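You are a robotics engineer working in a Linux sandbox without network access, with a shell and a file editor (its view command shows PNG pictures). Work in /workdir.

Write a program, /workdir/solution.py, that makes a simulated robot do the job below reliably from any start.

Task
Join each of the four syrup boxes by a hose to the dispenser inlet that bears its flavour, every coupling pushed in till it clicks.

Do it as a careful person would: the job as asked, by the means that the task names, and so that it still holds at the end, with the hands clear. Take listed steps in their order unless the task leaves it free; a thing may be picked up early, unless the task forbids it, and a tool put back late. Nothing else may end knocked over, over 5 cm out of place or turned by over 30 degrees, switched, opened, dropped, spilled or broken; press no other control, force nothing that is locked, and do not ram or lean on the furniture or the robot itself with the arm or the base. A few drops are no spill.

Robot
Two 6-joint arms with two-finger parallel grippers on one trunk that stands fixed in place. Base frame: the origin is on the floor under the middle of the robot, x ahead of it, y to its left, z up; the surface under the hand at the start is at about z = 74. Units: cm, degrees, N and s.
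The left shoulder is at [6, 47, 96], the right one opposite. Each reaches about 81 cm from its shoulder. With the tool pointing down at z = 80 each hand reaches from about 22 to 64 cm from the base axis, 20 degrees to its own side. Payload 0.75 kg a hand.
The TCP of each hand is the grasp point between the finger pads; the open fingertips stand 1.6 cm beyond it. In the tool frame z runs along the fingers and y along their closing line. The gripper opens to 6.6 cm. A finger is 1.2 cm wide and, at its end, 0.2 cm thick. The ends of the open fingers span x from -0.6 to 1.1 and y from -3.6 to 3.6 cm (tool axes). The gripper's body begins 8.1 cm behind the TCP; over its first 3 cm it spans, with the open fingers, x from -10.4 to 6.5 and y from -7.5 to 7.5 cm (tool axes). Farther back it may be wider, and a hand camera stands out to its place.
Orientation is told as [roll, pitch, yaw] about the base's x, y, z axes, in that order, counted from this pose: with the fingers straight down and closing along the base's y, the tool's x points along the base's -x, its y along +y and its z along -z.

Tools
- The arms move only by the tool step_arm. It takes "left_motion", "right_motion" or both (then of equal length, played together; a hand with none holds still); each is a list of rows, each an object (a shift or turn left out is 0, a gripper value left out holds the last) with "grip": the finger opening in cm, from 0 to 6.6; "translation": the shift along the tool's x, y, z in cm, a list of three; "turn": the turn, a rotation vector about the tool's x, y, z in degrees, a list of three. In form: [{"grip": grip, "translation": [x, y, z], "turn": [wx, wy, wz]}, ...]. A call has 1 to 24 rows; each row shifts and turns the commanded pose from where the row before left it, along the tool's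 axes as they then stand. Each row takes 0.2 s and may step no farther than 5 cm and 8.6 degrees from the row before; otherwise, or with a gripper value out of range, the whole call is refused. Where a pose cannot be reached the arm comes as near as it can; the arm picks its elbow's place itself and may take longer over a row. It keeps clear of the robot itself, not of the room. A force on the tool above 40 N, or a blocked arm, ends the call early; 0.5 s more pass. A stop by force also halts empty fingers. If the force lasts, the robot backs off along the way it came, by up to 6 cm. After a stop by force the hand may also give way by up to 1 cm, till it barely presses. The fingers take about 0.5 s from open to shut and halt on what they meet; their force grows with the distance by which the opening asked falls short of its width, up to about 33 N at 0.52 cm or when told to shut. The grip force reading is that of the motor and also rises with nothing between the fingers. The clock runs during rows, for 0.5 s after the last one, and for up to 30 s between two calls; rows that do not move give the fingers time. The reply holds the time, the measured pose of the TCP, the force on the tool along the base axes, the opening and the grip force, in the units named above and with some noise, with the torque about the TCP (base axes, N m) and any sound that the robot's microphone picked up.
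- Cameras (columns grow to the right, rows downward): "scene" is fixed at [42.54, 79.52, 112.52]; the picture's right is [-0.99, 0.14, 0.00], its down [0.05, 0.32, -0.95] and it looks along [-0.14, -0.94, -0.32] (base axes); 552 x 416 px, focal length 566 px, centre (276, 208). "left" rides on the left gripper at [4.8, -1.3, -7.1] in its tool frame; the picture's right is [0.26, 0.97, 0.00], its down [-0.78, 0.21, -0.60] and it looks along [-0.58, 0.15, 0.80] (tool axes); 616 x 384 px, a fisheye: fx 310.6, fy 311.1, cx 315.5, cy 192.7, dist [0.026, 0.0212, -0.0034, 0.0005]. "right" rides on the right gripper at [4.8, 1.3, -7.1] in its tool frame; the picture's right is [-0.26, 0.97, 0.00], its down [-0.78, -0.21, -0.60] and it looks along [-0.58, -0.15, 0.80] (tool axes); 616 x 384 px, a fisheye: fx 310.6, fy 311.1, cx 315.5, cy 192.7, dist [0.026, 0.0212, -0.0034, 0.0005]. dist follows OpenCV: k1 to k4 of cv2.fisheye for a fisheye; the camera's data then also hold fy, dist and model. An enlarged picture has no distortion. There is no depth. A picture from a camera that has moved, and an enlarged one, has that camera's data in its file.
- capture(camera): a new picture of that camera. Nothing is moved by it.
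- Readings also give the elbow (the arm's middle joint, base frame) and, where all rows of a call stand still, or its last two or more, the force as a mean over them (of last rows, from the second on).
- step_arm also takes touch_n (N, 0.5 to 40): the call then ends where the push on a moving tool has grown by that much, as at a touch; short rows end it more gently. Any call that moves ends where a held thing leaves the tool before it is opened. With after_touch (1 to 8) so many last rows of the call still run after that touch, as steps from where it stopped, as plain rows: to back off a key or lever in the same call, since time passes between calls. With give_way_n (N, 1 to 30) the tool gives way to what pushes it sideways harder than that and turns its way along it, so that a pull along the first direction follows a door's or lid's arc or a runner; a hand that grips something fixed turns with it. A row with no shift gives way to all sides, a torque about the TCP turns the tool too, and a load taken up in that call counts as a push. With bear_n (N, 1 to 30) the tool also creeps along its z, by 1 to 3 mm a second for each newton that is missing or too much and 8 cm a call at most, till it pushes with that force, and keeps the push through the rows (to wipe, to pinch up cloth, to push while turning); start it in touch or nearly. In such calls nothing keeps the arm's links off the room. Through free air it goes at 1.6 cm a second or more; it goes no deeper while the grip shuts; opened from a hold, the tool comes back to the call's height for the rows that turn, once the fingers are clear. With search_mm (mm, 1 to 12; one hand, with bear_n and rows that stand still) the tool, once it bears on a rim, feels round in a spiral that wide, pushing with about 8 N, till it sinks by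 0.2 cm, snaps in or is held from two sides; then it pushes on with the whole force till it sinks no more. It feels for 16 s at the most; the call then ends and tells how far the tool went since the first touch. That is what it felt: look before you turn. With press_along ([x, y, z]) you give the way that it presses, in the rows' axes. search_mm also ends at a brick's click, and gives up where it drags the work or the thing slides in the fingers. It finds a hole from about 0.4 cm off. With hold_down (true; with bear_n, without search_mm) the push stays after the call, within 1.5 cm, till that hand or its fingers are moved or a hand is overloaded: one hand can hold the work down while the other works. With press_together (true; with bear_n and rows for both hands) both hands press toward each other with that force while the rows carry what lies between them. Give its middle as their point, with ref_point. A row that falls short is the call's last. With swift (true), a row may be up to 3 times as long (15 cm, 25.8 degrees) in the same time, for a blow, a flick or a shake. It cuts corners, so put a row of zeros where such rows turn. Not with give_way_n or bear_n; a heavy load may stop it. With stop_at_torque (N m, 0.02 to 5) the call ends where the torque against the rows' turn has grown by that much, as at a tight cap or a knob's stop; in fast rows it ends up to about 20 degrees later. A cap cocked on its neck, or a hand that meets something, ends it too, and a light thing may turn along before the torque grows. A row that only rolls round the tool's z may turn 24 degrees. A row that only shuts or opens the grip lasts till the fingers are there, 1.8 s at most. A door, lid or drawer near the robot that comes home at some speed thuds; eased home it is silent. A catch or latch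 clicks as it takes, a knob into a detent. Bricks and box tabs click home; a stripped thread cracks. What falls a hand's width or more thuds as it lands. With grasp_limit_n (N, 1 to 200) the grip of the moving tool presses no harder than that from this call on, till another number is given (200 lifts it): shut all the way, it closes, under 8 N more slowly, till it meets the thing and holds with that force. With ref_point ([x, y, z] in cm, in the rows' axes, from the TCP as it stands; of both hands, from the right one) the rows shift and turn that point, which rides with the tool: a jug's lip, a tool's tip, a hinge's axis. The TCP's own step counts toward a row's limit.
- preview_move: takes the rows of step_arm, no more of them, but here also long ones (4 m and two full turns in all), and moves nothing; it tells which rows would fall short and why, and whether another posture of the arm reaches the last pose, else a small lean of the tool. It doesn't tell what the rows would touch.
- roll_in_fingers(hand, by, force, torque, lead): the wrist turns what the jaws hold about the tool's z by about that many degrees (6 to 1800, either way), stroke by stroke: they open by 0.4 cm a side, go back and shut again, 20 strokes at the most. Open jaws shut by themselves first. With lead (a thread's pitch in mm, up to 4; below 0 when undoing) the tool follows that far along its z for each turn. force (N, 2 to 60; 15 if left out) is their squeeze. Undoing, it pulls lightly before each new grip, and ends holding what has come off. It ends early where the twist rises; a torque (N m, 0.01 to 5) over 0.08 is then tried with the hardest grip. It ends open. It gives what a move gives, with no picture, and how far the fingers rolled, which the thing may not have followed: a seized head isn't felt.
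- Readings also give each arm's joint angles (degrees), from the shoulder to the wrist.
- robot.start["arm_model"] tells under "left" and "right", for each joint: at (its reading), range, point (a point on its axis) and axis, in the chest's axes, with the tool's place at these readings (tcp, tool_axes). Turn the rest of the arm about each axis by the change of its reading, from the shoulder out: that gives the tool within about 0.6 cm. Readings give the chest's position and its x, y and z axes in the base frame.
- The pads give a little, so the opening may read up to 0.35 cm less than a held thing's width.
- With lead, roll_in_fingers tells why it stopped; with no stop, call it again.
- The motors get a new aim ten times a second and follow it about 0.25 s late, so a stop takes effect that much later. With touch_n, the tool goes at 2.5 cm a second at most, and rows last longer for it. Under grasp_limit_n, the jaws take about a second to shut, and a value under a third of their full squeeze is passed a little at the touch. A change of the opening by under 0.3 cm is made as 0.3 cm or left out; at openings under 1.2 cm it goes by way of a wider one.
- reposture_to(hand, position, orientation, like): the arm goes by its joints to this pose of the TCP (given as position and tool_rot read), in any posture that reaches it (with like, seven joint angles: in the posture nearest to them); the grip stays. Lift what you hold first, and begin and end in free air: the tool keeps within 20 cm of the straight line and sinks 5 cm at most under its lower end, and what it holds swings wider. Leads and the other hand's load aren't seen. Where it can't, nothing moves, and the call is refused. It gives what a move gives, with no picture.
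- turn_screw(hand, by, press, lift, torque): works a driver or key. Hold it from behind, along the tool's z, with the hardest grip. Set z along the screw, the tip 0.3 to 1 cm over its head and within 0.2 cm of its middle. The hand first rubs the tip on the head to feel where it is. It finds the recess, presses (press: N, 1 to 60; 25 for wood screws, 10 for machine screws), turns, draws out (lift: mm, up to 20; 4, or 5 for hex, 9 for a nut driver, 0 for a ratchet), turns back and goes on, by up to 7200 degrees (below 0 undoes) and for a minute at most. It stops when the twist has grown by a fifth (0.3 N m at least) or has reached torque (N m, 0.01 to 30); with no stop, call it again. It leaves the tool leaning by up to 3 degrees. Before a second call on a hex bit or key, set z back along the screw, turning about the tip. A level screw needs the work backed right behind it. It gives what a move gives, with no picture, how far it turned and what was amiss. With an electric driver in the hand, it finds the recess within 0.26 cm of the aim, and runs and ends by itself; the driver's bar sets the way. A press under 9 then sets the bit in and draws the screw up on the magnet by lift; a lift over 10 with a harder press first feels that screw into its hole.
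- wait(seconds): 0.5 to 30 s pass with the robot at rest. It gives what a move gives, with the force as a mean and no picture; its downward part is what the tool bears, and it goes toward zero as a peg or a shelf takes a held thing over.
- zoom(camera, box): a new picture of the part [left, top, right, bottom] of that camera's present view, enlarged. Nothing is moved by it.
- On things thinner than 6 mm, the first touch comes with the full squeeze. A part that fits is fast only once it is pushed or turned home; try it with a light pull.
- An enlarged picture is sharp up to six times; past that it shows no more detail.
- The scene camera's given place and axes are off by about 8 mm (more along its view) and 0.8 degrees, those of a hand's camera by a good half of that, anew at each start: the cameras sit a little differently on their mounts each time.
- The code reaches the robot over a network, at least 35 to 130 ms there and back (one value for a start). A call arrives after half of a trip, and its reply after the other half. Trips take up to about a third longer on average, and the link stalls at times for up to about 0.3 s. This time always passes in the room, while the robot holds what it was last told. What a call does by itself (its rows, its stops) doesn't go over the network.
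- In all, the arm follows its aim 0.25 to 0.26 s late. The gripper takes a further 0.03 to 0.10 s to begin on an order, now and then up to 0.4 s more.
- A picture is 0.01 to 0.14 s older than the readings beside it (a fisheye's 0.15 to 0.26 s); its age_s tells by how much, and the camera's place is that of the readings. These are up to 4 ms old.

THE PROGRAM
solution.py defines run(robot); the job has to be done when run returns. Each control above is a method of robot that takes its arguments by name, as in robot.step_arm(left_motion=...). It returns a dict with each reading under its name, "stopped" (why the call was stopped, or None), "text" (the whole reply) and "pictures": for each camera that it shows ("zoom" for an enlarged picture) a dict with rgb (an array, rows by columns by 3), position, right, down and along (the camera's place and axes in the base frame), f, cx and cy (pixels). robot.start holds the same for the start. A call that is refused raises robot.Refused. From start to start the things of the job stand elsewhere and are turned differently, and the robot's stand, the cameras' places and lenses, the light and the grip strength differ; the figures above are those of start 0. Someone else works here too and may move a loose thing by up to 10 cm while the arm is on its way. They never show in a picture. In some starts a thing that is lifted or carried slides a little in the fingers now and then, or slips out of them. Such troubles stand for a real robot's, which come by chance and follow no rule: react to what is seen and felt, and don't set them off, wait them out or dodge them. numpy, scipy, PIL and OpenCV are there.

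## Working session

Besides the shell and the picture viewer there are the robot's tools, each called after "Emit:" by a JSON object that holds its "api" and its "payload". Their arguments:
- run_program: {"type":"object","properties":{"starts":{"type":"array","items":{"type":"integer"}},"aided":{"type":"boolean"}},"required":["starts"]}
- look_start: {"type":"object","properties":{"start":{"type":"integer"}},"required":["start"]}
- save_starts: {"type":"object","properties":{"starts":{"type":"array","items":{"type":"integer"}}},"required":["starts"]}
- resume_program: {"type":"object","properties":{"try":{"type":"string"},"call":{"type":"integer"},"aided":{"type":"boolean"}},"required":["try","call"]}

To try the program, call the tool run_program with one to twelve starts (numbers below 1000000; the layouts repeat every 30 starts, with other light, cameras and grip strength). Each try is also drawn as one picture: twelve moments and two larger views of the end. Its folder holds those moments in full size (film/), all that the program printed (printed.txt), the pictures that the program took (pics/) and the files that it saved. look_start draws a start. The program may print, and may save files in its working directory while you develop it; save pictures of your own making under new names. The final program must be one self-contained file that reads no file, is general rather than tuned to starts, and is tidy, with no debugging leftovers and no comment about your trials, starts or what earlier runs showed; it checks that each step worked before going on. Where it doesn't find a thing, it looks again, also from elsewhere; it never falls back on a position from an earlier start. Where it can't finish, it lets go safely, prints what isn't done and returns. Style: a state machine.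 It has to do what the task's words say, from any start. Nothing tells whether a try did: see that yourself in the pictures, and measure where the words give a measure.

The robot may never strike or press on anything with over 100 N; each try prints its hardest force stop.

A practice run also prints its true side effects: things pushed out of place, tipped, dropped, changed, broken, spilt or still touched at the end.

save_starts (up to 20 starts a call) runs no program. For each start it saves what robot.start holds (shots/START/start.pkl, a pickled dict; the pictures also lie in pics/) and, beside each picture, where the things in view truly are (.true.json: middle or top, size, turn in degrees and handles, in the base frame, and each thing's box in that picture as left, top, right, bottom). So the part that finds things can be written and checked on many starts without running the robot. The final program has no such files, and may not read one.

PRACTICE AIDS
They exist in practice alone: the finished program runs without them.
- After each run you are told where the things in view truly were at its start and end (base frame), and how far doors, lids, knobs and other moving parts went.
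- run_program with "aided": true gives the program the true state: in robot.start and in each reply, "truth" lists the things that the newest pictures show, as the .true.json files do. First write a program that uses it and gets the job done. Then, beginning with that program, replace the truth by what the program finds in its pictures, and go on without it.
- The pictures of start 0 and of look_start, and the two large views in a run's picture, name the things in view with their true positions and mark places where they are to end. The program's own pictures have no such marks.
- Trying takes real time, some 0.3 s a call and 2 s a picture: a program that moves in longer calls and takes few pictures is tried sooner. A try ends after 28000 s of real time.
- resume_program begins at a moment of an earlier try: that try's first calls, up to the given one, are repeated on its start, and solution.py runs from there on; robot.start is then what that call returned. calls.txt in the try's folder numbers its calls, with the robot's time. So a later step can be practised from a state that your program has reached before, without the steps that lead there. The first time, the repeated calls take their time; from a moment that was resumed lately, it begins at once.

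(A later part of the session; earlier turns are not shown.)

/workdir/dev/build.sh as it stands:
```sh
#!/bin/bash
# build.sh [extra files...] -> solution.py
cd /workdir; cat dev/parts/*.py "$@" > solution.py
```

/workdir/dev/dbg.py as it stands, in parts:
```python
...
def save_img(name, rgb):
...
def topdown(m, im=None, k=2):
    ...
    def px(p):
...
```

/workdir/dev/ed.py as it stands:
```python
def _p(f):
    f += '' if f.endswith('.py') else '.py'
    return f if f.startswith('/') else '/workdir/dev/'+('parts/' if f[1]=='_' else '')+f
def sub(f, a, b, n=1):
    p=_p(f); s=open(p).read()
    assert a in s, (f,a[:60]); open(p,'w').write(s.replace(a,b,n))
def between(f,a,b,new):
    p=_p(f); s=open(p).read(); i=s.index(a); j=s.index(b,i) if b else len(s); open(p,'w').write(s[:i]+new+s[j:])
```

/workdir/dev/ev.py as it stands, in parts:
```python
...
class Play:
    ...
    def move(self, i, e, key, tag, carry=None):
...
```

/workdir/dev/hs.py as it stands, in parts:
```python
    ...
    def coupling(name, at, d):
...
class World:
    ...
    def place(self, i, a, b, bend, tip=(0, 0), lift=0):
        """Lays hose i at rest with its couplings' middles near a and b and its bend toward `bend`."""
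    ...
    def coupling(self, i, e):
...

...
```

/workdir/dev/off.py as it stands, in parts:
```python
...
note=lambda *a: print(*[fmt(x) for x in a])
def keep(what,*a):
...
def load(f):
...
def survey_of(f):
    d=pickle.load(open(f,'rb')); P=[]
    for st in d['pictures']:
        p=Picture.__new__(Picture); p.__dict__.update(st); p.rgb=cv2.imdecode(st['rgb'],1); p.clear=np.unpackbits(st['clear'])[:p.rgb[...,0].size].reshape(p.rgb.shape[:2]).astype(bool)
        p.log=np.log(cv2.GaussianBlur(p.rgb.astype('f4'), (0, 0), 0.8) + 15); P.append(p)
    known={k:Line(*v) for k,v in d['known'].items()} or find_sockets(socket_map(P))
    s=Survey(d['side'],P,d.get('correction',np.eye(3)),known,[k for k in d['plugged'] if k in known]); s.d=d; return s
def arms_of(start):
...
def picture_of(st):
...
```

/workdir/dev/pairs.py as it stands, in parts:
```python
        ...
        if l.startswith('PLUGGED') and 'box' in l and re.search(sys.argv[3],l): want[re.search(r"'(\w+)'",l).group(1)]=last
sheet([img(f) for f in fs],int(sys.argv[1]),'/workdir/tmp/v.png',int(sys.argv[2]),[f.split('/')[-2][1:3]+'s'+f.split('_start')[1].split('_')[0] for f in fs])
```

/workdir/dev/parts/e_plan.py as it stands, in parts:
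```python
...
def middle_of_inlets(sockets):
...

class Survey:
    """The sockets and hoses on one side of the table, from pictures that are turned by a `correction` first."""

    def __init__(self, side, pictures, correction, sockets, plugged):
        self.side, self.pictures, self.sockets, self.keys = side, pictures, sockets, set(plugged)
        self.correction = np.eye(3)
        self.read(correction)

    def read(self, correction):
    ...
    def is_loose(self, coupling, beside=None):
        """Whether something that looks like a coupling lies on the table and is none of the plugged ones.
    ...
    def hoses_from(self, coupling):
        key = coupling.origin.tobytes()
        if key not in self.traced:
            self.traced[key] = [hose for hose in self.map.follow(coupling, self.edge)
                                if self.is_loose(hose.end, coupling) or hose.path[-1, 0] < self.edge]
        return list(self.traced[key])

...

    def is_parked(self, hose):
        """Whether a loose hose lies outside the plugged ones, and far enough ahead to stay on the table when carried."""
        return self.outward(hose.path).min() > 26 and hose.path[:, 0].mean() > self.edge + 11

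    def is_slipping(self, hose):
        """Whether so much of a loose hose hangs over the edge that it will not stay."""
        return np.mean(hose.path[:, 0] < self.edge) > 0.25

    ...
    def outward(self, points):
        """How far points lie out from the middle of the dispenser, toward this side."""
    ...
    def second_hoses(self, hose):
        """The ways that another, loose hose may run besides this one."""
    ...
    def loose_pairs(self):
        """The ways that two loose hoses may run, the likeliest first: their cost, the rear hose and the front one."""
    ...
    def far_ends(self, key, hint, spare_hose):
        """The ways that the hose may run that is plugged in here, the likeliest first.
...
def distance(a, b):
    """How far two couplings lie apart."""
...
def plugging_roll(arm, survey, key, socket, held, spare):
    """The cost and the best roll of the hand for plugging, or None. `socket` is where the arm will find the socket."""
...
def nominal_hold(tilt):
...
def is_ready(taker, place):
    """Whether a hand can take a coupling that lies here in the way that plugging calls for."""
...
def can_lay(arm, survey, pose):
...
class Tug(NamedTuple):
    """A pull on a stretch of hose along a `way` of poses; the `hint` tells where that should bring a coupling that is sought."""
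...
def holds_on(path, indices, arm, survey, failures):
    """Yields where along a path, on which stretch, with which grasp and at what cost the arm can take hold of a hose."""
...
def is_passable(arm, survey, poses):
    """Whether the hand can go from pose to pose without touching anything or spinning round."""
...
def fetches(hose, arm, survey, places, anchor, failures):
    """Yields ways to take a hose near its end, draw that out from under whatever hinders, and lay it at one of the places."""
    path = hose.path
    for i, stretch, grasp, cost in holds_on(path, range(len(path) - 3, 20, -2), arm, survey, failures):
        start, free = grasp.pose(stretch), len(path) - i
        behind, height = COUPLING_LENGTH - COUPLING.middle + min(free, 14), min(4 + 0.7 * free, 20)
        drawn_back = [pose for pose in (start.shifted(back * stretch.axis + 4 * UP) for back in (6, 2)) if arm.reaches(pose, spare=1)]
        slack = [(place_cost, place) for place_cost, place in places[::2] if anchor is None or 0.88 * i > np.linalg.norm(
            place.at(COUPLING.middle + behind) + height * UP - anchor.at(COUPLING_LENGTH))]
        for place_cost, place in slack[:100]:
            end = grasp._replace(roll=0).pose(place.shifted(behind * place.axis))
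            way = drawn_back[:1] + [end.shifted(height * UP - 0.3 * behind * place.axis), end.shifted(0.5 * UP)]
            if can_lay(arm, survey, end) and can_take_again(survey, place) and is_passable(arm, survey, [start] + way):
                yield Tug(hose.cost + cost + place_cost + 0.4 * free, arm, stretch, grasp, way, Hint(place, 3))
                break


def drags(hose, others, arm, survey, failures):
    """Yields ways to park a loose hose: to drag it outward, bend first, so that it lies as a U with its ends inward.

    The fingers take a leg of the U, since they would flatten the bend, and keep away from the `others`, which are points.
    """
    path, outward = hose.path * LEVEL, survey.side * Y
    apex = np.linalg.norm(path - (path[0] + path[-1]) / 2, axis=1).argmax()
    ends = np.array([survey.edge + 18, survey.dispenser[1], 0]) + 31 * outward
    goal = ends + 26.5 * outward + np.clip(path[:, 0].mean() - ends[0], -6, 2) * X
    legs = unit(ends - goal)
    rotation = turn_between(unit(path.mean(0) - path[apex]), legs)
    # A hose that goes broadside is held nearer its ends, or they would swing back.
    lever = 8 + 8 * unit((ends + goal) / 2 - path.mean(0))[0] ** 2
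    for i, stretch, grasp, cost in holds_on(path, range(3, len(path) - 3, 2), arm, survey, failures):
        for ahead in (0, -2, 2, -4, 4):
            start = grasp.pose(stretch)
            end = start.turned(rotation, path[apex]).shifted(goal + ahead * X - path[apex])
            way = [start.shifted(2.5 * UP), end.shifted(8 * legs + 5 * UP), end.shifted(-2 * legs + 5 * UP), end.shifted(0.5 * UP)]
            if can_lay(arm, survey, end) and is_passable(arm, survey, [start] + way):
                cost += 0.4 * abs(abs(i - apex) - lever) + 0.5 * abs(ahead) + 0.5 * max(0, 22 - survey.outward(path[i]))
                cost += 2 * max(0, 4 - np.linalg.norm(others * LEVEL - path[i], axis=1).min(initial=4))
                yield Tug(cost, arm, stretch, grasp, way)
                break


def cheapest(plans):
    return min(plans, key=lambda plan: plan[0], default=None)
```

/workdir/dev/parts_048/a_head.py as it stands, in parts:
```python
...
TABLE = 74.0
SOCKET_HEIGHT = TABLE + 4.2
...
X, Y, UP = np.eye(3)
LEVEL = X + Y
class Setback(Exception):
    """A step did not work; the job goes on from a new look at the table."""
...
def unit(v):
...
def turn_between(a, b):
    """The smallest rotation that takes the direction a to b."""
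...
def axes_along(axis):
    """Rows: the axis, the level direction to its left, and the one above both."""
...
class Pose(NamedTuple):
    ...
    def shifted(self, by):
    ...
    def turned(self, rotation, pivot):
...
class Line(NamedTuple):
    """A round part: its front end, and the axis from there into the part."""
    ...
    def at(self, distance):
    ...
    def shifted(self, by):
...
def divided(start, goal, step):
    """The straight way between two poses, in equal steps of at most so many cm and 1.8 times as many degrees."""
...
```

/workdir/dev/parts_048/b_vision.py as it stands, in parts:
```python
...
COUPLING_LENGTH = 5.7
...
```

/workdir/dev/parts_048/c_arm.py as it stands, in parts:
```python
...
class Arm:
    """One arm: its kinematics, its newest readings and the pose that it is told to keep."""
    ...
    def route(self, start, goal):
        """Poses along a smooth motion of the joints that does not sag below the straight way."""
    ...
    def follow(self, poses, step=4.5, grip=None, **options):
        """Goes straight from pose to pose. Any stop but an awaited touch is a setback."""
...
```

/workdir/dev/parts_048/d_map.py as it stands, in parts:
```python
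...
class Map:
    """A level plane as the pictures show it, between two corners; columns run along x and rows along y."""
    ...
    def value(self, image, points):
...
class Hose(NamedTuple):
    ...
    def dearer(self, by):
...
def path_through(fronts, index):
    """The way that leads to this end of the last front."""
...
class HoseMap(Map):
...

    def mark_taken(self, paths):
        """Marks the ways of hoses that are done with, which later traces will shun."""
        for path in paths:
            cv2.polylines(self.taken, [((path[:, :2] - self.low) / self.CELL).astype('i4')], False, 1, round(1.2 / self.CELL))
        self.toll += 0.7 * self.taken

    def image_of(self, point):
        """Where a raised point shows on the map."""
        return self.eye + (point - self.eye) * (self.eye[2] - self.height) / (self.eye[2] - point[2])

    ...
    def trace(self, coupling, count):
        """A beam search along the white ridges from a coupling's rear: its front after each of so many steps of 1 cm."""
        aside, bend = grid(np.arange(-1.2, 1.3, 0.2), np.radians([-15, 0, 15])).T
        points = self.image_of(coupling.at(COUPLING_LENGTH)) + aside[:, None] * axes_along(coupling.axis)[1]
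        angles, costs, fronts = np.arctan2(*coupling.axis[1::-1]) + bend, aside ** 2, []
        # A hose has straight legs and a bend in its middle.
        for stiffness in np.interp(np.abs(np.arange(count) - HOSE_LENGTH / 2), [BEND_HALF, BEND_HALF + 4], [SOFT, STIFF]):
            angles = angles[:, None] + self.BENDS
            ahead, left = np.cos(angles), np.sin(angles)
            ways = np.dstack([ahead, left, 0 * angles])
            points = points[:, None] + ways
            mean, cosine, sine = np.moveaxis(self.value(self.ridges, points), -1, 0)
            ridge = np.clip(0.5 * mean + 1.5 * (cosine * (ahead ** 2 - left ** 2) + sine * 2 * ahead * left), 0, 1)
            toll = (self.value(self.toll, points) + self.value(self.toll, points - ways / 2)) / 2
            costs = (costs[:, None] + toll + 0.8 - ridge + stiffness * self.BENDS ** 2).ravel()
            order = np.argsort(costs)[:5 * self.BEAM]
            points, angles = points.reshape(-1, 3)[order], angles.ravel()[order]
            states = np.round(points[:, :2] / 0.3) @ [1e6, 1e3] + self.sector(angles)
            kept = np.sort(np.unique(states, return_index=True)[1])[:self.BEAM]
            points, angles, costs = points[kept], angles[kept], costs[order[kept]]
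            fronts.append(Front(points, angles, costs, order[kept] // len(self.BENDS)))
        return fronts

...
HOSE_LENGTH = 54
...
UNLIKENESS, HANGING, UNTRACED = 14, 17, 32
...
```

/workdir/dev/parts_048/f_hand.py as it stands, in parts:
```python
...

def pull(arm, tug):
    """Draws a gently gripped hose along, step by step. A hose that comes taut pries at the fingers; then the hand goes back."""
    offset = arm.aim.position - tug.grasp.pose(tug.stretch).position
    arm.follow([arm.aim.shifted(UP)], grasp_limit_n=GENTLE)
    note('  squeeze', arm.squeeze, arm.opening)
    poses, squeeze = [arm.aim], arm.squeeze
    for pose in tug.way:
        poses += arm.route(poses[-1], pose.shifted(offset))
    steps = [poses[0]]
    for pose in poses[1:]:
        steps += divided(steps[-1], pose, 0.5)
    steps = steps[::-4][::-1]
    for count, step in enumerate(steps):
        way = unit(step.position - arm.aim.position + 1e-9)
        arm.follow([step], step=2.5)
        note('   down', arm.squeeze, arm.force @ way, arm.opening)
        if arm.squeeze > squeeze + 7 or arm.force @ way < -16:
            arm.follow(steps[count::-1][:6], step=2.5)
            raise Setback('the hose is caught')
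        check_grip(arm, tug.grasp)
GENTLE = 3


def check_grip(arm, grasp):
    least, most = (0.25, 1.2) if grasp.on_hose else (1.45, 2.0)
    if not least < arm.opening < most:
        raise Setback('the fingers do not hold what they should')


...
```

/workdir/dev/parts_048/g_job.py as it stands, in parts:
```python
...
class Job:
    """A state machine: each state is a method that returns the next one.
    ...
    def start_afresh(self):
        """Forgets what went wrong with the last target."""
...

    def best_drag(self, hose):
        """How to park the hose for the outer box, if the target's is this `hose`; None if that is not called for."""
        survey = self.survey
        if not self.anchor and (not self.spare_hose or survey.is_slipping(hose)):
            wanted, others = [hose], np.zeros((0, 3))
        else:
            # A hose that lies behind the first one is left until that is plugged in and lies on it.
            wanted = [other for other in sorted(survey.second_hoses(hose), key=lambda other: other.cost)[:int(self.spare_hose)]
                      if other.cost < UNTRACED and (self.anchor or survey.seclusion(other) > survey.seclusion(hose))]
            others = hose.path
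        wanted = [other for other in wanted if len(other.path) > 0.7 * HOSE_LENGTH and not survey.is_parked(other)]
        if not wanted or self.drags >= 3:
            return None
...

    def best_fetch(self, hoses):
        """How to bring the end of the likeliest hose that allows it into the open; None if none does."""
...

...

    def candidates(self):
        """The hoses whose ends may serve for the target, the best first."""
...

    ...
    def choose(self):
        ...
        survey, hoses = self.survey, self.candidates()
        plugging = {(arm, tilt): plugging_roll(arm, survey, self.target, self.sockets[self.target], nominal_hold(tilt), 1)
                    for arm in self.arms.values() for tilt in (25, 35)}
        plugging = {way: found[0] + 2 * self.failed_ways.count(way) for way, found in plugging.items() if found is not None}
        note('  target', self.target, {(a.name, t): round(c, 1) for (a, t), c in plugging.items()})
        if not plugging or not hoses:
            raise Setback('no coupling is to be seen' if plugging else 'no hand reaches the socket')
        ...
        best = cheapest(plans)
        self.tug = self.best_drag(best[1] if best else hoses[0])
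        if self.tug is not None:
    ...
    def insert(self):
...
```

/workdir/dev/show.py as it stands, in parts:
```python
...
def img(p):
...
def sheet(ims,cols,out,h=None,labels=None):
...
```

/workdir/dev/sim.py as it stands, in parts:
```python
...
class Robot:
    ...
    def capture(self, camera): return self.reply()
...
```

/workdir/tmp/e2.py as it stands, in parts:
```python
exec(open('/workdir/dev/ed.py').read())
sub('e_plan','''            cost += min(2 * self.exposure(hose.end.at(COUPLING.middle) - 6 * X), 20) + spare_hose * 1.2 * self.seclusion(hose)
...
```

```bash
cd /workdir; python3 - <<'E'
exec(open('/workdir/dev/ed.py').read())
# self-overlap toll
sub('d_map','''        angles, costs, fronts = np.arctan2(*coupling.axis[1::-1]) + bend, aside ** 2, []
''','''        angles, costs, fronts, tolls = np.arctan2(*coupling.axis[1::-1]) + bend, aside ** 2, [], self.toll
''')
sub('d_map','''            angles = angles[:, None] + self.BENDS
''','''            if len(fronts) == HOSE_LENGTH // 2:
                # The second leg seldom runs right along the first.
                tolls = tolls + 0.7 * self.drawn([path_through(fronts, 0)[:20]], 0.8)
            angles = angles[:, None] + self.BENDS
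''')
sub('d_map','(self.value(self.toll, points) + self.value(self.toll, points - ways / 2))','(self.value(tolls, points) + self.value(tolls, points - ways / 2))')
between('d_map','    def mark_taken','    def image_of','''    def drawn(self, paths, width):
        """An image that is 1 along these paths."""
        cells = [((path[:, :2] - self.low) / self.CELL).astype('i4') for path in paths]
        return cv2.polylines(np.zeros_like(self.white), cells, False, 1, round(width / self.CELL))

    def mark_taken(self, paths):
        """Marks the ways of hoses that are done with, which later traces will shun."""
        self.taken = self.drawn(paths, 1.2)
        self.toll += 0.7 * self.taken

''')
# a loose hose keeps its ends together
sub('e_plan','''            self.traced[key] = [hose for hose in self.map.follow(coupling, self.edge)
                                if self.is_loose(hose.end, coupling) or hose.path[-1, 0] < self.edge]
''','''            # A loose hose springs into a narrow U, with its ends side by side.
            loose = coupling.origin[2] < SOCKET_HEIGHT - 1
            self.traced[key] = [hose.dearer(loose * np.clip(0.6 * (distance(coupling, hose.end) - 7), 0, 3))
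                                for hose in self.map.follow(coupling, self.edge)
                                if self.is_loose(hose.end, coupling) or hose.path[-1, 0] < self.edge]
''')
between('e_plan','    def is_parked','    def is_slipping','''    def place(self, ahead, outward):
        """The point so far ahead of the table's edge, and so far out from the middle of the dispenser."""
        return np.array([self.edge + ahead, self.dispenser[1] + self.side * outward, 0])

    @property
    def outer_bed(self):
        """Where the hose for the outer box waits: outside the plugged ones, and far enough ahead to stay on the table."""
        return Bed(self.place(18, 31), self.side * Y)

    @property
    def inner_bed(self):
        """Where the hose for the inner box is taken from: behind the other, yet with its ends within reach."""
        ends = self.place(max(9, Arm.TRUNK_FRONT + 14.5 - self.edge), 12)
        return Bed(ends, unit(self.place(7, 38) - ends))

    def is_parked(self, hose):
        """Whether a loose hose lies well enough in the outer bed."""
        return self.outward(hose.path).min() > 26 and hose.path[:, 0].mean() > self.edge + 11

''')
sub('e_plan','''class Survey:''','''class Bed(NamedTuple):
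    """A place for a loose hose to lie as a U: the middle between its ends, and the direction from there to its bend."""
    ends: np.ndarray
    direction: np.ndarray

    @property
    def bend(self):
        return self.ends + 0.49 * HOSE_LENGTH * self.direction

    def holds(self, hose):
        """How many cm of a hose lie in this bed."""
        along, aside, _ = axes_along(self.direction) @ (hose.path - self.ends).T
        return np.sum((along > -COUPLING_LENGTH) & (along < HOSE_LENGTH / 2) & (np.abs(aside) < 4))


class Survey:''')
between('e_plan','def drags','def cheapest','''def removals(hose, bed, others, arm, survey, failures):
    """Yields ways to lift a loose hose clear of everything and lay it in a bed, ends first.

    The fingers take a leg of the U, since they would flatten the bend, and keep away from the `others`, which are points.
    """
    path = hose.path * LEVEL
    apex = np.linalg.norm(path - (path[0] + path[-1]) / 2, axis=1).argmax()
    rotation = turn_between(unit(path[apex] - path.mean(0)), bed.direction)
    for i, stretch, grasp, cost in holds_on(path, range(9, len(path) - 9, 2), arm, survey, failures):
        start = grasp.pose(stretch)
        end = start.turned(rotation, path[apex]).shifted(bed.bend - path[apex])
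        for height in (34, 29, 24):
            way = [start.shifted(2.5 * UP), start.shifted((survey.edge + 14 - start.position[0]) * X + height * UP)]
            way += [end.shifted(up * UP - back * bed.direction) for back, up in [(20, height), (6, 17), (-2, 4), (0, 0.5)]]
            if can_lay(arm, survey, end) and is_passable(arm, survey, [start] + way):
                cost += 0.4 * abs(abs(i - apex) - 6) + 0.3 * (34 - height)
                cost += 2 * max(0, 4 - np.linalg.norm(others * LEVEL - path[i], axis=1).min(initial=4))
                yield Tug(cost, arm, stretch, grasp, way)
                break


''')
sub('e_plan','''    for i, stretch, grasp, cost in holds_on(path, range(len(path) - 3, 20, -2), arm, survey, failures):
''','''    apart = [i for i in range(len(path) - 3, 20, -2) if anchor is None or cdist(path[[i]], path[:17]).min() > 1.6]
    for i, stretch, grasp, cost in holds_on(path, apart, arm, survey, failures):
''')
between('g_job','    def best_drag','    def best_fetch','''    def misplaced(self, hose):
        """The loose hoses to be moved before this one is taken, the most pressing first: each with its bed and the other hose."""
        survey, nothing = self.survey, np.zeros((0, 3))
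        if not self.spare_hose:
            return [(hose, survey.outer_bed, nothing)] * (not self.anchor and not survey.is_parked(hose))
        if self.anchor:
            spare = min(survey.second_hoses(hose), key=lambda other: other.cost, default=None)
            return [(spare, survey.outer_bed, hose.path)] if spare and spare.cost < UNTRACED and not survey.is_parked(spare) else []
        moves = []
        for cost, rear, front in survey.loose_pairs()[:1]:
            rear_end = min(rear.start, rear.end, key=lambda end: end.origin[0])
            note('  pair', cost, survey.outer_bed.holds(rear), survey.inner_bed.holds(front), is_ready(self.arms[survey.side], rear_end), survey.is_slipping(rear), survey.is_parked(front))
            if not survey.is_parked(front):
                moves.append((survey.outer_bed.holds(rear), front, survey.outer_bed, rear.path))
            if survey.is_slipping(rear):
                moves.append((-1, rear, survey.inner_bed, front.path))
            elif survey.outer_bed.holds(rear) > 5 or not is_ready(self.arms[survey.side], rear_end):
                moves.append((survey.inner_bed.holds(front), rear, survey.inner_bed, front.path))
        return [move[1:] for move in sorted(moves, key=lambda move: move[0])]

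    def best_removal(self, hose):
        """How to move the next of the misplaced hoses; None if there is none, or no way."""
        for other, bed, points in self.misplaced(hose) if self.drags < 4 else ():
            if len(other.path) > 0.7 * HOSE_LENGTH:
                removal = cheapest(removals(other, bed, points, self.arms[self.survey.side], self.survey, self.failed_grasps))
                if removal is not None:
                    return removal
        return None

''')
sub('g_job','self.best_drag(','self.best_removal(')
between('f_hand','def pull','def check_grip','''def pull(arm, tug):
    """Draws a gently gripped hose along, step by step. A hose that comes taut drags or pries at the fingers; then the hand goes back."""
    offset = arm.aim.position - tug.grasp.pose(tug.stretch).position
    arm.follow([arm.aim.shifted(UP)], grasp_limit_n=3)
    note('  squeeze', arm.squeeze, arm.opening)
    poses, squeeze, opening, drags = [arm.aim], arm.squeeze, arm.opening, [0]
    for pose in tug.way:
        poses += arm.route(poses[-1], pose.shifted(offset))
    steps = [poses[0]]
    for pose in poses[1:]:
        steps += divided(steps[-1], pose, 0.5)
    steps = steps[::-4][::-1]
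    for count, step in enumerate(steps):
        way = unit(step.position - arm.aim.position + 1e-9)
        arm.follow([step], step=2.5)
        note('   down', arm.squeeze, arm.force @ way, arm.opening)
        keep('pull', arm, count, len(steps))
        drags.append(-arm.force @ way)
        if arm.squeeze > squeeze + 7 or arm.opening > opening + 0.25 or drags[-1] > 16 or min(drags[-2:]) > 11:
            arm.follow(steps[count::-1][:6], step=2.5)
            raise Setback('the hose is caught')
        check_grip(arm, tug.grasp)


''')
sub('g_job','''        if not plugging or not hoses:''','''        if not plugging or not hoses:''')
between('g_job','        plugging = {(arm, tilt)','        note(\'  target\'','''        plugging = self.plugging_ways(spare=1) or self.plugging_ways(spare=0)
''')
sub('g_job','''    def candidates(self):''','''    def plugging_ways(self, spare):
        """What it costs each arm, for each tilt of its hand, to plug a coupling into the target."""
        found = {(arm, tilt): plugging_roll(arm, self.survey, self.target, self.sockets[self.target], nominal_hold(tilt), spare)
                 for arm in self.arms.values() for tilt in (25, 35)}
        return {way: best[0] + 2 * self.failed_ways.count(way) for way, best in found.items() if best is not None}

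    def candidates(self):''')
E
cat tmp/t0.log; cat > tmp/t40.py <<'E'
exec(open('/workdir/dev/off.py').read())
import inspect
tiles=[]
for st in (3,4,9,10,13,16,19,20,21,23,27,2):
    pass
for f,key in (('048_start40/s131.pkl',('lemon','box')),('048_start44/s129.pkl',('peach','box'))):
    s=survey_of('/workdir/runs/'+f); E=s.far_ends(key,None,False); print([(round(e.cost,1),e.end.at(3)[:2]) for e in E[:3]])
s=survey_of('/workdir/runs/048_start49/s029.pkl')
print([(round(c,1),a.start.at(3)[0].round(),a.end.at(3)[0].round(),b.start.at(3)[0].round(),b.end.at(3)[0].round()) for c,a,b in s.loose_pairs()[:12]])
E
OMP_NUM_THREADS=1 python3 tmp/t40.py; grep "survey s" runs/048_start49/log.txt | head -4
```

```text
[(np.float64(12.9), array([35.16, 13.39])), (np.float64(18.9), array([-16.83,  25.34])), (np.float64(20.0), array([43.18, 25.12]))]
[(np.float64(13.6), array([ 27.12, -45.15])), (np.float64(17.6), array([ -8.73, -25.36])), (np.float64(23.5), array([ 49.68, -34.98]))]
[(np.float64(0.1), np.float64(31.0), np.float64(24.0), np.float64(42.0), np.float64(37.0)), (np.float64(0.1), np.float64(31.0), np.float64(24.0), np.float64(42.0), np.float64(37.0)), (np.float64(0.9), np.float64(31.0), np.float64(24.0), np.float64(36.0), np.float64(42.0)), (np.float64(0.9), np.float64(31.0), np.float64(24.0), np.float64(36.0), np.float64(42.0)), (np.float64(0.9), np.float64(24.0), np.float64(30.0), np.float64(42.0), np.float64(37.0)), (np.float64(0.9), np.float64(24.0), np.float64(30.0), np.float64(42.0), np.float64(37.0)), (np.float64(1.7), np.float64(24.0), np.float64(30.0), np.float64(36.0), np.float64(42.0)), (np.float64(1.7), np.float64(24.0), np.float64(30.0), np.float64(36.0), np.float64(42.0)), (np.float64(5.7), np.float64(24.0), np.float64(37.0), np.float64(31.0), np.float64(42.0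)), (np.float64(5.7), np.float64(24.0), np.float64(37.0), np.float64(31.0), np.float64(42.0)), (np.float64(5.7), np.float64(24.0), np.float64(37.0), np.float64(42.0), np.float64(31.0)), (np.float64(5.7), np.float64(24.0), np.float64(37.0), np.float64(42.0), np.float64(31.0))]
  survey s003 #3
  survey s008 #8
  survey s029 #29
  survey s034 #34
```

```bash
cd /workdir; cat > tmp/arr.py <<'E'

_keep = keep
def keep(what, *a):
    if what == 'pull':
        arm, count, n = a
        if count in (int(0.2 * n), int(0.42 * n), int(0.7 * n)): save_img('scene', arm.robot.capture(camera='scene')['pictures']['scene']['rgb'])
    else: _keep(what, *a)
_choose = Job.choose
def _ch(self):
    s = self.survey; P = s.loose_pairs()[:1]; hard = False
    for _, rear, front in P:
        hard = cdist(rear.path, front.path).min() < 1.3 or any(m[0] is rear or np.allclose(m[1].ends, s.inner_bed.ends) for m in self.misplaced(rear))
    nxt = _choose(self) if hard or self.drags else None
    if nxt is not None and self.after_pick == self.draw_free: return nxt
    self.order.remove(self.target); self.order = [k for k in self.order[:1] if k[1] == 'box']; self.start_afresh()
    if not self.order: return None
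    return self.look
_ch.__name__ = 'choose'; Job.choose = _ch
E
dev/build.sh dev/dbg.py tmp/arr.py; sleep 420; cat tmp/t0.log
```

```text
(no output)
```

Emit:
{"api": "run_program", "payload": {"starts": [3,4,10,20,23], "aided": true}}

```text
start 3: the program ran to its end; ended at 577 s after 501 calls; force stops 0; side effects: none; picture: runs/049_start3/film.png
truly, at the start (base frame, cm): syrup hose middle [31.1, 27.1, 75.0]; hose coupling middle [29.2, 11.9, 75.0], turned -171.0 degrees; hose coupling middle [35.4, 11.8, 74.9], turned -166.0 degrees; syrup hose middle [38.1, 25.9, 75.4]; hose coupling middle [49.8, 15.9, 74.9], turned 44.0 degrees; hose coupling middle [53.1, 20.9, 75.0], turned 53.0 degrees; syrup hose middle [46.1, -28.8, 74.5]; hose coupling middle [33.9, -18.2, 74.9], turned -144.0 degrees; hose coupling middle [39.0, -14.3, 74.9], turned -143.0 degrees; syrup hose middle [52.0, -28.3, 77.9]; hose coupling middle [45.8, -14.8, 74.9], turned 15.0 degrees; hose coupling middle [52.0, -13.1, 74.9], turned 13.0 degrees; drip mat middle [44.1, -3.4, 74.2], turned -88.0 degrees; grape syrup box middle [66.3, 14.1, 79.7], turned -90.0 degrees; mint syrup box middle [67.1, -23.7, 79.7], turned -89.0 degrees; syrup dispenser middle [67.9, -5.0, 89.0], turned -90.0 degrees
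truly, at the end (base frame, cm): syrup hose middle [47.4, 32.8, 74.6]; hose coupling middle [37.4, 20.7, 74.9], turned -30.0 degrees; hose coupling middle [35.6, 22.9, 75.0], turned -168.0 degrees; syrup hose middle [36.1, 22.1, 75.1]; hose coupling middle [30.9, 6.5, 74.9], turned -180.0 degrees; hose coupling middle [44.5, 6.6, 74.9], turned -162.0 degrees; syrup hose middle [31.5, -31.1, 74.6]; hose coupling middle [36.1, -16.0, 74.9], turned 166.0 degrees; hose coupling middle [38.5, -17.5, 75.2], turned 164.0 degrees; syrup hose middle [44.1, -50.5, 74.6]; hose coupling middle [42.2, -35.2, 75.1], turned 159.0 degrees; hose coupling middle [48.8, -35.4, 75.2], turned 156.0 degrees; mint syrup box middle [67.1, -23.7, 79.7], turned -89.0 degrees; drip mat middle [44.1, -3.4, 74.2], turned -88.0 degrees; peach syrup box middle [65.3, -40.5, 79.7], turned -96.0 degrees; syrup dispenser middle [67.9, -5.0, 89.0], turned -90.0 degrees

start 4: the program ran to its end; ended at 266 s after 224 calls; force stops 0; side effects: none; picture: runs/049_start4/film.png
truly, at the start (base frame, cm): syrup hose middle [37.0, 37.4, 74.7]; hose coupling middle [27.8, 24.1, 74.9], turned 156.0 degrees; hose coupling middle [33.7, 21.6, 74.9], turned 159.0 degrees; syrup hose middle [42.8, 32.5, 74.7]; hose coupling middle [42.3, 16.0, 74.9], turned 7.0 degrees; hose coupling middle [49.8, 18.0, 74.9], turned 13.0 degrees; syrup hose middle [27.2, -15.2, 74.5]; hose coupling middle [26.3, 0.9, 74.9], turned 171.0 degrees; hose coupling middle [32.7, 0.0, 74.9], turned 170.0 degrees; syrup hose middle [38.0, -20.6, 74.5]; hose coupling middle [38.0, -4.4, 74.9], turned 168.0 degrees; hose coupling middle [44.2, -5.7, 74.9], turned 167.0 degrees; grape syrup box middle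 [60.7, 29.6, 79.7], turned -91.0 degrees; lemon syrup box middle [62.9, 43.5, 79.7], turned -90.0 degrees; drip mat middle [39.5, 9.8, 74.2], turned -91.0 degrees; syrup dispenser middle [62.9, 10.0, 89.0], turned -90.0 degrees
truly, at the end (base frame, cm): syrup hose middle [30.5, 37.6, 74.6]; hose coupling middle [36.1, 23.3, 74.9], turned -164.0 degrees; hose coupling middle [40.2, 25.3, 75.1], turned 9.0 degrees; syrup hose middle [41.0, 55.4, 74.5]; hose coupling middle [37.4, 39.5, 74.9], turned -176.0 degrees; hose coupling middle [48.2, 39.9, 74.9], turned 11.0 degrees; syrup hose middle [27.2, -15.2, 74.5]; hose coupling middle [26.3, 0.9, 74.9], turned 171.0 degrees; hose coupling middle [32.7, 0.0, 74.9], turned 170.0 degrees; syrup hose middle [38.0, -20.6, 74.5]; hose coupling middle [38.0, -4.4, 74.9], turned 168.0 degrees; hose coupling middle [44.2, -5.7, 74.9], turned 167.0 degrees; grape syrup box middle [60.7, 29.6, 79.7], turned -91.0 degrees; drip mat middle [39.5, 9.8, 74.2], turned -91.0 degrees; syrup dispenser middle [62.9, 10.0, 89.0], turned -90.0 degrees; lemon syrup box middle [62.9, 43.5, 79.7], turned -90.0 degrees

start 10: the program ran to its end; ended at 435 s after 377 calls; force stops 0; side effects: none; picture: runs/049_start10/film.png
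truly, at the start (base frame, cm): syrup hose middle [23.5, 16.7, 74.5]; hose coupling middle [21.3, 0.8, 74.9], turned -178.0 degrees; hose coupling middle [27.6, 1.1, 74.9], turned -180.0 degrees; syrup hose middle [37.2, 19.4, 74.5]; hose coupling middle [34.0, 3.6, 74.9], turned 179.0 degrees; hose coupling middle [40.4, 3.6, 74.9], turned 177.0 degrees; syrup hose middle [25.1, -42.8, 74.7]; hose coupling middle [22.8, -26.5, 74.9], turned -2.0 degrees; hose coupling middle [29.4, -27.7, 74.9], turned -1.0 degrees; syrup hose middle [32.8, -36.8, 74.7]; hose coupling middle [33.5, -21.0, 74.9], turned -18.0 degrees; hose coupling middle [39.9, -21.9, 74.9], turned 164.0 degrees; drip mat middle [35.6, -10.0, 74.2], turned -91.0 degrees; mint syrup box middle [57.9, -30.0, 79.7], turned -90.0 degrees; grape syrup box middle [56.7, 10.2, 79.7], turned -91.0 degrees; syrup dispenser middle [57.9, -10.0, 89.0], turned -90.0 degrees
truly, at the end (base frame, cm): syrup hose middle [31.7, 13.2, 75.1]; hose coupling middle [41.9, 3.2, 74.9], turned -121.0 degrees; hose coupling middle [39.1, -1.5, 75.1], turned -114.0 degrees; syrup hose middle [34.1, 35.7, 74.7]; hose coupling middle [32.5, 20.3, 74.9], turned -7.0 degrees; hose coupling middle [28.0, 21.2, 74.9], turned -20.0 degrees; syrup hose middle [26.9, -37.5, 74.5]; hose coupling middle [27.6, -21.9, 74.9], turned -13.0 degrees; hose coupling middle [32.6, -22.1, 74.9], turned -12.0 degrees; syrup hose middle [37.1, -55.9, 74.5]; hose coupling middle [35.4, -40.1, 74.9], turned -2.0 degrees; hose coupling middle [41.5, -40.2, 74.9], turned -7.0 degrees; mint syrup box middle [57.9, -30.0, 79.7], turned -90.0 degrees; syrup dispenser middle [57.9, -10.0, 89.0], turned -90.0 degrees; drip mat middle [35.6, -10.0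, 74.2], turned -91.0 degrees; peach syrup box middle [57.9, -43.5, 79.7], turned -90.0 degrees

start 20: the program ran to its end; ended at 256 s after 231 calls; force stops 0; side effects: none; picture: runs/049_start20/film.png
truly, at the start (base frame, cm): syrup hose middle [29.5, 35.6, 75.0]; hose coupling middle [28.2, 20.6, 74.9], turned 3.0 degrees; hose coupling middle [32.1, 19.2, 75.0], turned -34.0 degrees; syrup hose middle [31.6, 34.0, 74.7]; hose coupling middle [38.7, 20.2, 74.9], turned 39.0 degrees; hose coupling middle [42.3, 22.0, 74.9], turned 31.0 degrees; syrup hose middle [33.2, -26.1, 74.5]; hose coupling middle [29.3, -10.5, 74.9], turned -178.0 degrees; hose coupling middle [35.7, -10.2, 74.9], turned -179.0 degrees; syrup hose middle [44.8, -22.0, 74.5]; hose coupling middle [41.1, -6.3, 74.9], turned -179.0 degrees; hose coupling middle [47.5, -6.1, 74.9], turned -180.0 degrees; drip mat middle [38.5, 4.7, 74.2], turned -82.0 degrees; mint syrup box middle [62.9, -15.0, 79.7], turned -90.0 degrees; peach syrup box middle [61.3, -31.4, 79.7], turned -104.0 degrees; syrup dispenser middle [62.9, 5.0, 89.0], turned -90.0 degrees
truly, at the end (base frame, cm): syrup hose middle [42.1, 56.0, 74.5]; hose coupling middle [28.9, 46.0, 74.9], turned 115.0 degrees; syrup hose middle [30.6, 31.8, 74.5]; hose coupling middle [30.8, 16.2, 74.9], turned -167.0 degrees; hose coupling middle [33.6, 16.1, 74.9], turned -177.0 degrees; syrup hose middle [33.2, -26.1, 74.5]; hose coupling middle [29.3, -10.5, 74.9], turned -178.0 degrees; hose coupling middle [35.7, -10.2, 74.9], turned -179.0 degrees; syrup hose middle [44.8, -22.0, 74.5]; hose coupling middle [41.1, -6.3, 74.9], turned -179.0 degrees; hose coupling middle [47.5, -6.1, 74.9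], turned -180.0 degrees; grape syrup box middle [61.5, 25.0, 79.7], turned -93.0 degrees; drip mat middle [38.5, 4.7, 74.2], turned -82.0 degrees; syrup dispenser middle [62.9, 5.0, 89.0], turned -90.0 degrees; lemon syrup box middle [61.7, 42.0, 79.7], turned -75.0 degrees; peach syrup box middle [61.3, -31.4, 79.7], turned -104.0 degrees

start 23: the program ran to its end; ended at 245 s after 218 calls; force stops 0; side effects: none; picture: runs/049_start23/film.png
truly, at the start (base frame, cm): syrup hose middle [35.4, 34.8, 74.5]; hose coupling middle [33.8, 18.8, 74.9], turned -176.0 degrees; hose coupling middle [40.2, 19.4, 74.9], turned -178.0 degrees; syrup hose middle [50.6, 35.3, 74.5]; hose coupling middle [44.8, 20.3, 74.9], turned 169.0 degrees; hose coupling middle [51.1, 19.2, 74.9], turned 167.0 degrees; syrup hose middle [37.2, -23.0, 74.8]; hose coupling middle [30.4, -8.5, 74.9], turned 8.0 degrees; hose coupling middle [37.7, -6.5, 75.0], turned -108.0 degrees; syrup hose middle [39.1, -20.0, 74.8]; hose coupling middle [43.7, -4.7, 74.9], turned -26.0 degrees; hose coupling middle [48.7, -7.1, 74.9], turned -25.0 degrees; drip mat middle [42.7, 6.2, 74.2], turned -87.0 degrees; grape syrup box middle [67.9, 25.0, 79.7], turned -90.0 degrees; mint syrup box middle [67.9, -15.0, 79.7], turned -90.0 degrees; syrup dispenser middle [67.9, 5.0, 89.0], turned -90.0 degrees
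truly, at the end (base frame, cm): syrup hose middle [35.4, 34.8, 74.5]; hose coupling middle [33.8, 18.8, 74.9], turned -176.0 degrees; hose coupling middle [40.2, 19.4, 74.9], turned -178.0 degrees; syrup hose middle [50.6, 35.3, 74.5]; hose coupling middle [44.8, 20.3, 74.9], turned 169.0 degrees; hose coupling middle [51.1, 19.2, 74.9], turned 167.0 degrees; syrup hose middle [38.2, -23.3, 74.6]; hose coupling middle [39.3, -7.4, 74.9], turned 2.0 degrees; hose coupling middle [45.4, -10.3, 75.1], turned 174.0 degrees; syrup hose middle [41.1, -38.1, 74.6]; hose coupling middle [44.5, -22.6, 75.2], turned -133.0 degrees; hose coupling middle [48.0, -24.9, 74.9], turned 71.0 degrees; drip mat middle [42.7, 6.2, 74.2], turned -87.0 degrees; grape syrup box middle [67.9, 25.0, 79.7], turned -90.0 degrees; lemon syrup box middle [67.6, 38.0, 79.7], turned -91.0 degrees; syrup dispenser middle [67.9, 5.0, 89.0], turned -90.0 degrees
```

```bash
cd /workdir; export OMP_NUM_THREADS=1 OPENBLAS_NUM_THREADS=1; cat tmp/t0.log; grep -h "pair\|SETB" runs/049_*/log.txt | cut -c1-70 | uniq | paste - - - ; cat > dev/sv.py <<'E'
"""sv.py COLS HEIGHT RUN:N,N.. (or RUN:all) : plain maps of saved surveys"""
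exec(open('/workdir/dev/off.py').read())
from multiprocessing import Pool
def one(f):
    d=pickle.load(open(f,'rb')); P=[picture_of(st) for st in d['pictures']]
    for p in P: p.axes=p.axes@d['correction'].T
    mid=middle_of_inlets({k:Line(*v) for k,v in d['known'].items()})+[-15,22*d['side'],0]
    im=topdown(Map(P,mid-[20,38,0],mid+[20,38,0],TABLE+.7),k=1.2)[0]
    cv2.putText(im,f.split('_start')[1][:-4],(3,15),0,.5,(255,255,0),1); return im
fs=[]
for a in sys.argv[2:]:
    run,idx=a.split(':'); run=run.replace('s','_start'); A=sorted(glob.glob(f'/workdir/runs/{run}/s*.pkl'))
    fs+=A if idx=='all' else A[slice(*map(int,idx.split('-')))] if '-' in idx else [f'/workdir/runs/{run}/s{int(i):03d}.pkl' for i in idx.split(',')]
with Pool(2) as P: T=P.map(one,fs)
T=[cv2.resize(t,T[0].shape[1::-1]) for t in T]; n=int(sys.argv[1]); T+=[0*T[0]]*(-len(T)%n)
cv2.imwrite('/workdir/tmp/v.png',np.vstack([np.hstack(T[i:i+n]) for i in range(0,len(T),n)])[...,::-1])
E
for s in 3 4 10 20 23; do ls runs/049_start$s/s*.pkl | wc -l; done; python3 dev/sv.py 4 049s3:all 049s4:all 049s10:all 049s20:all 049s23:all
```

```text
err Setback('the sockets are not in sight') 8 wrong 8 <4 8 <8 8
   039s0:58(0) 039s0:59(0) 039s0:60(0) 039s0:61(0) 039s0:62(0) 039s0:63(0) 039s0:64(0) 039s0:65(0)
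far 291 wrong 36 <4 59 <8 85
   029s1:157(-80) 029s1:161(2) 029s1:165(-80) 029s1:173(-80) 029s1:177(2) 029s1:181(-80) 029s1:185(3) 029s1:191(-81) 029s10:21(-12) 029s10:22(1) 029s10:23(-8) 029s10:24(-6) 029s10:25(-14) 029s10:27(-7) 029s10:28(-6) 029s10:29(-13) 029s11:69(-2) 029s2:28(1) 029s2:44(-0) 029s4:71(2) 029s6:191(-3) 029s6:196(-5) 029s6:242(0) 030s19:26(-1) 037s10:126(-1) 037s10:175(-8) 037s10:180(-17) 037s10:181(-7) 037s10:186(-4) 037s10:193(-7) 037s14:66(-14) 037s14:71(-15) 037s14:76(1) 037s16:53(1) 037s16:64(2) 037s20:139(-0) 037s27:124(2) 037s4:160(0) 037s4:161(2) 037s4:166(-3) 037s4:172(2) 039s10:83(-5) 039s10:88(1) 039s12:173(-1) 039s12:174(-76) 039s12:179(-4) 039s12:189(-77) 039s12:194(-74) 039s4:117(-2) 039s4:128(1) 039s4:133(-66) 039s4:138(-23)
pair 59 wrong 4 <4 11 <8 15
   029s4:94(-74) 029s8:3(-101) 037s12:3(2) 037s14:110(2) 037s16:3(2) 037s4:95(-96) 039s12:3(3) 039s16:3(2) 039s4:95(-74)
  pair -2.71 0 0 False False False #3	  pair 11.61 0 3 False False True #11	  pair 21.48 0 4 True False True #19
  pair 8.91 0 25 False False False #21	  pair 10.00 20 0 True False True #29	  pair 2.79 0 0 True False True #37
  pair 0.83 5 0 True False False #3	  pair 10.14 0 25 True False False #4	  pair 19.53 31 0 True False True #12
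  pair 7.75 0 0 True False True #20	  pair 6.02 6 29 True False False #3	  pair 30.85 27 0 True False True #11
  pair 15.47 0 0 True False True #19	  pair -1.32 0 0 True False False #21	  pair 17.74 0 19 True False False #3
  pair 20.97 43 0 True False True #11	  pair 21.63 6 5 True False True #19	  pair 13.32 0 3 True False True #27
  pair 31.70 10 0 True False False #29	  pair 21.59 0 0 True False False #37	  pair 7.25 0 0 True False True #45
  pair -3.23 0 12 True False False #3	  pair 3.40 22 0 True False False #4	  pair 21.37 0 18 True False False #12
  pair 16.48 0 0 True False True #20		
7
4
6
4
4
```

View /workdir/tmp/v.png

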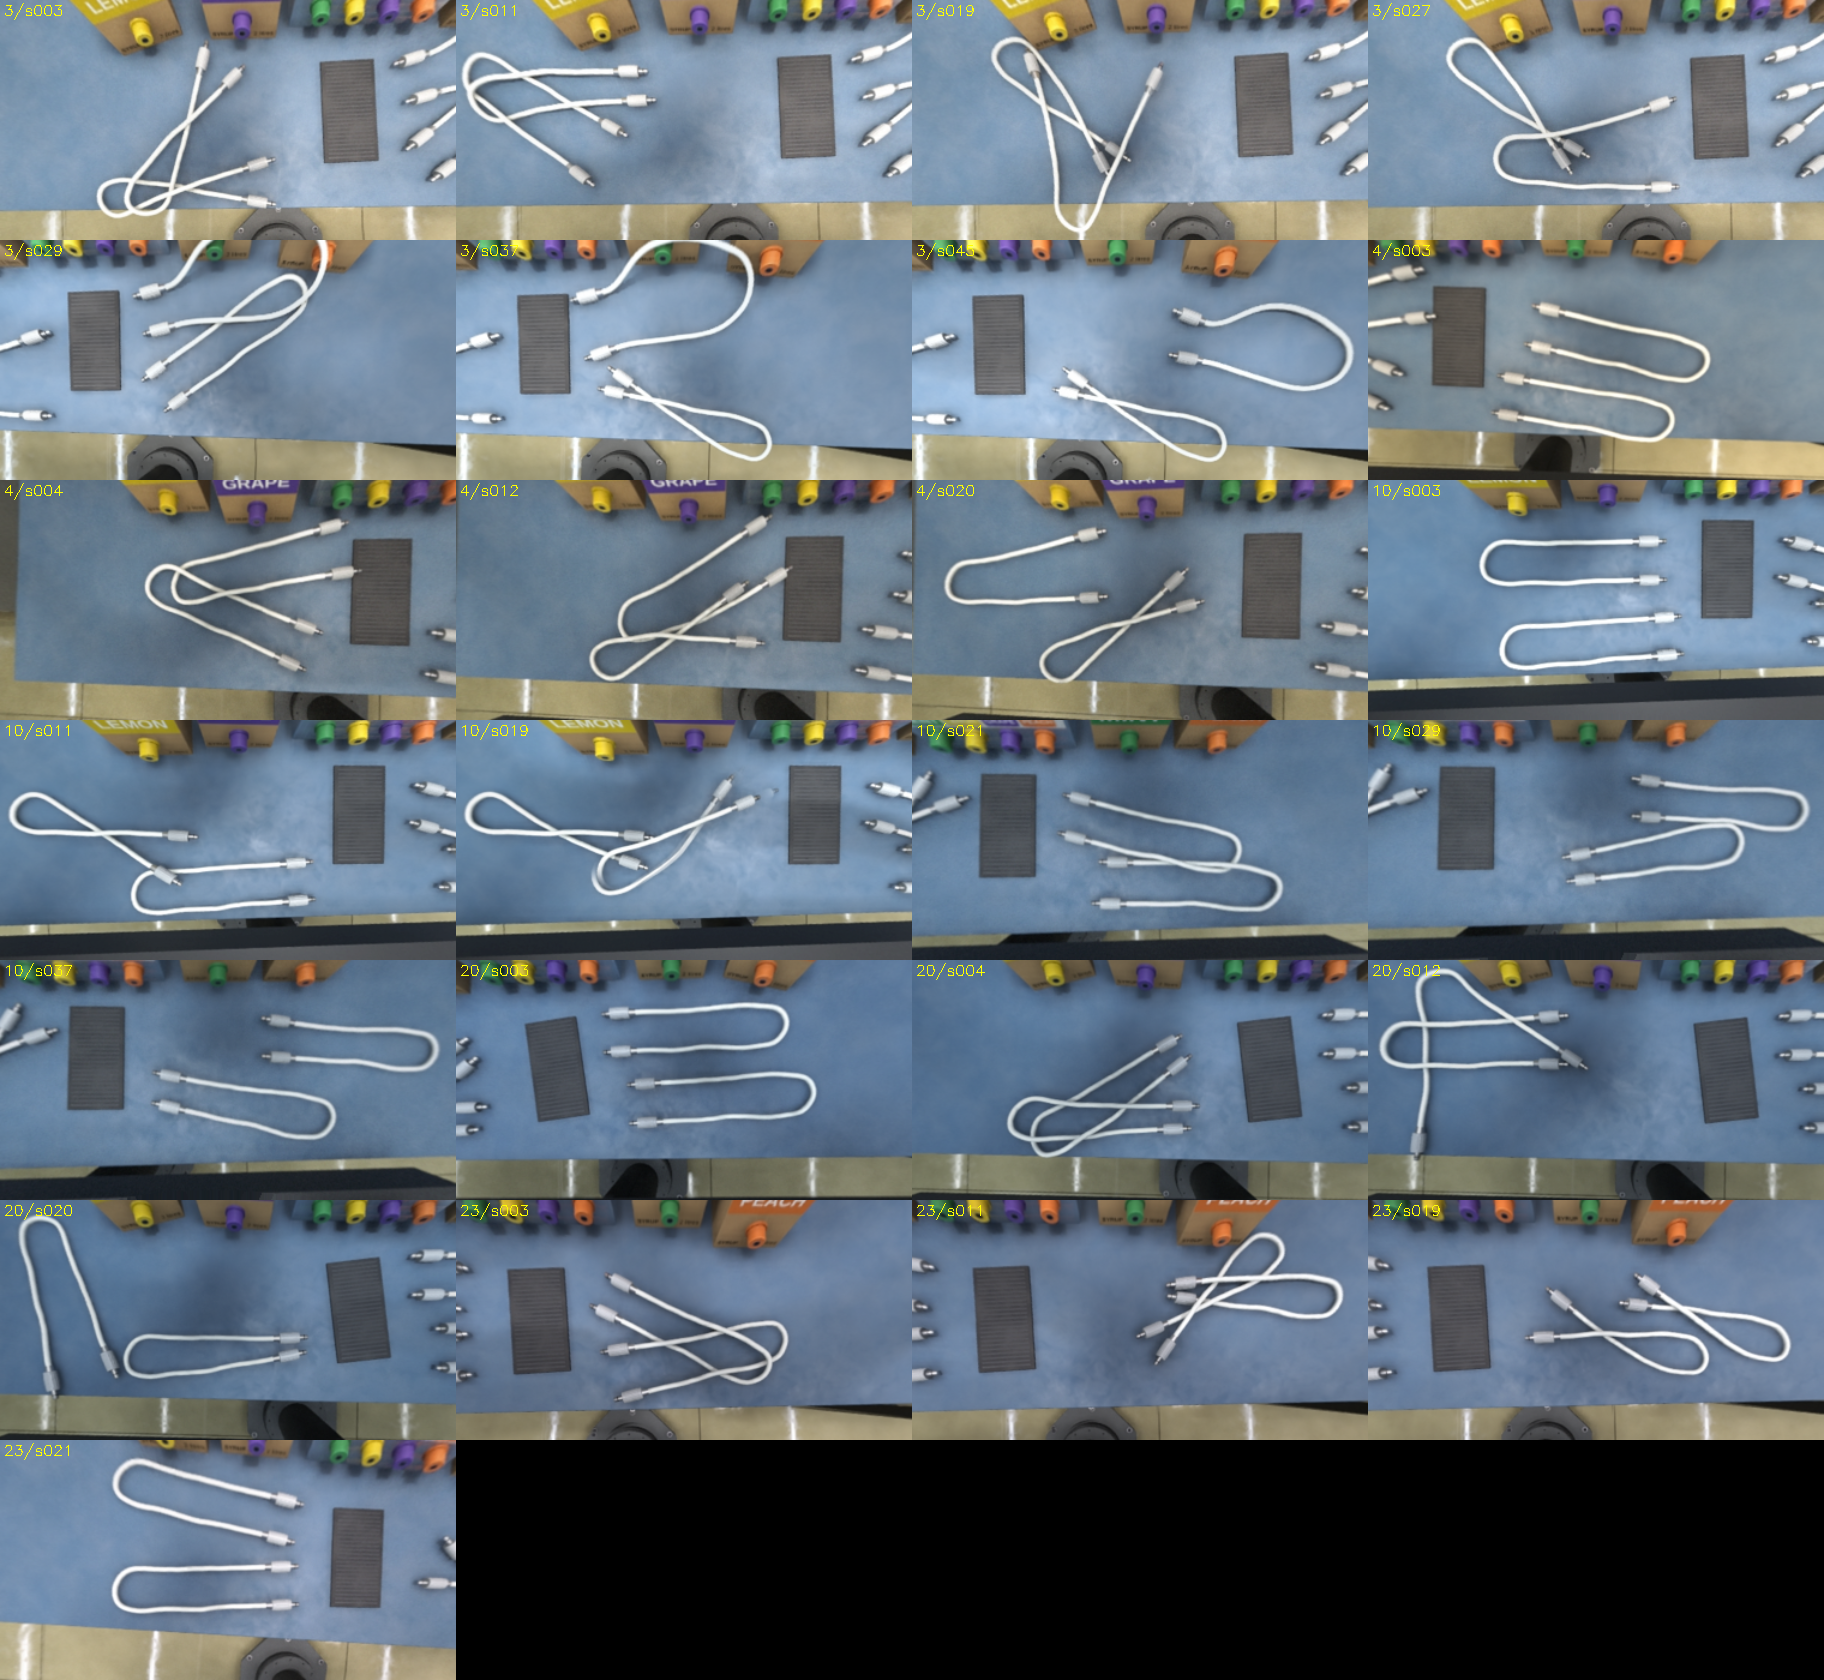

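```bash
cd /workdir; python3 - <<'E'
import glob,sys
sys.path.insert(0,'dev')
from show import sheet,img
fs=[]
for s,a,b in ((3,0,3),(20,0,3),(10,0,6),(4,0,3)): fs+=sorted(glob.glob(f'runs/049_start{s}/d*_scene.jpg'))[a:b]
sheet([img(f) for f in fs],6,'/workdir/tmp/v.png',240,[f.split('_start')[1].split('_')[0] for f in fs])
E
```

```text
(no output)
```

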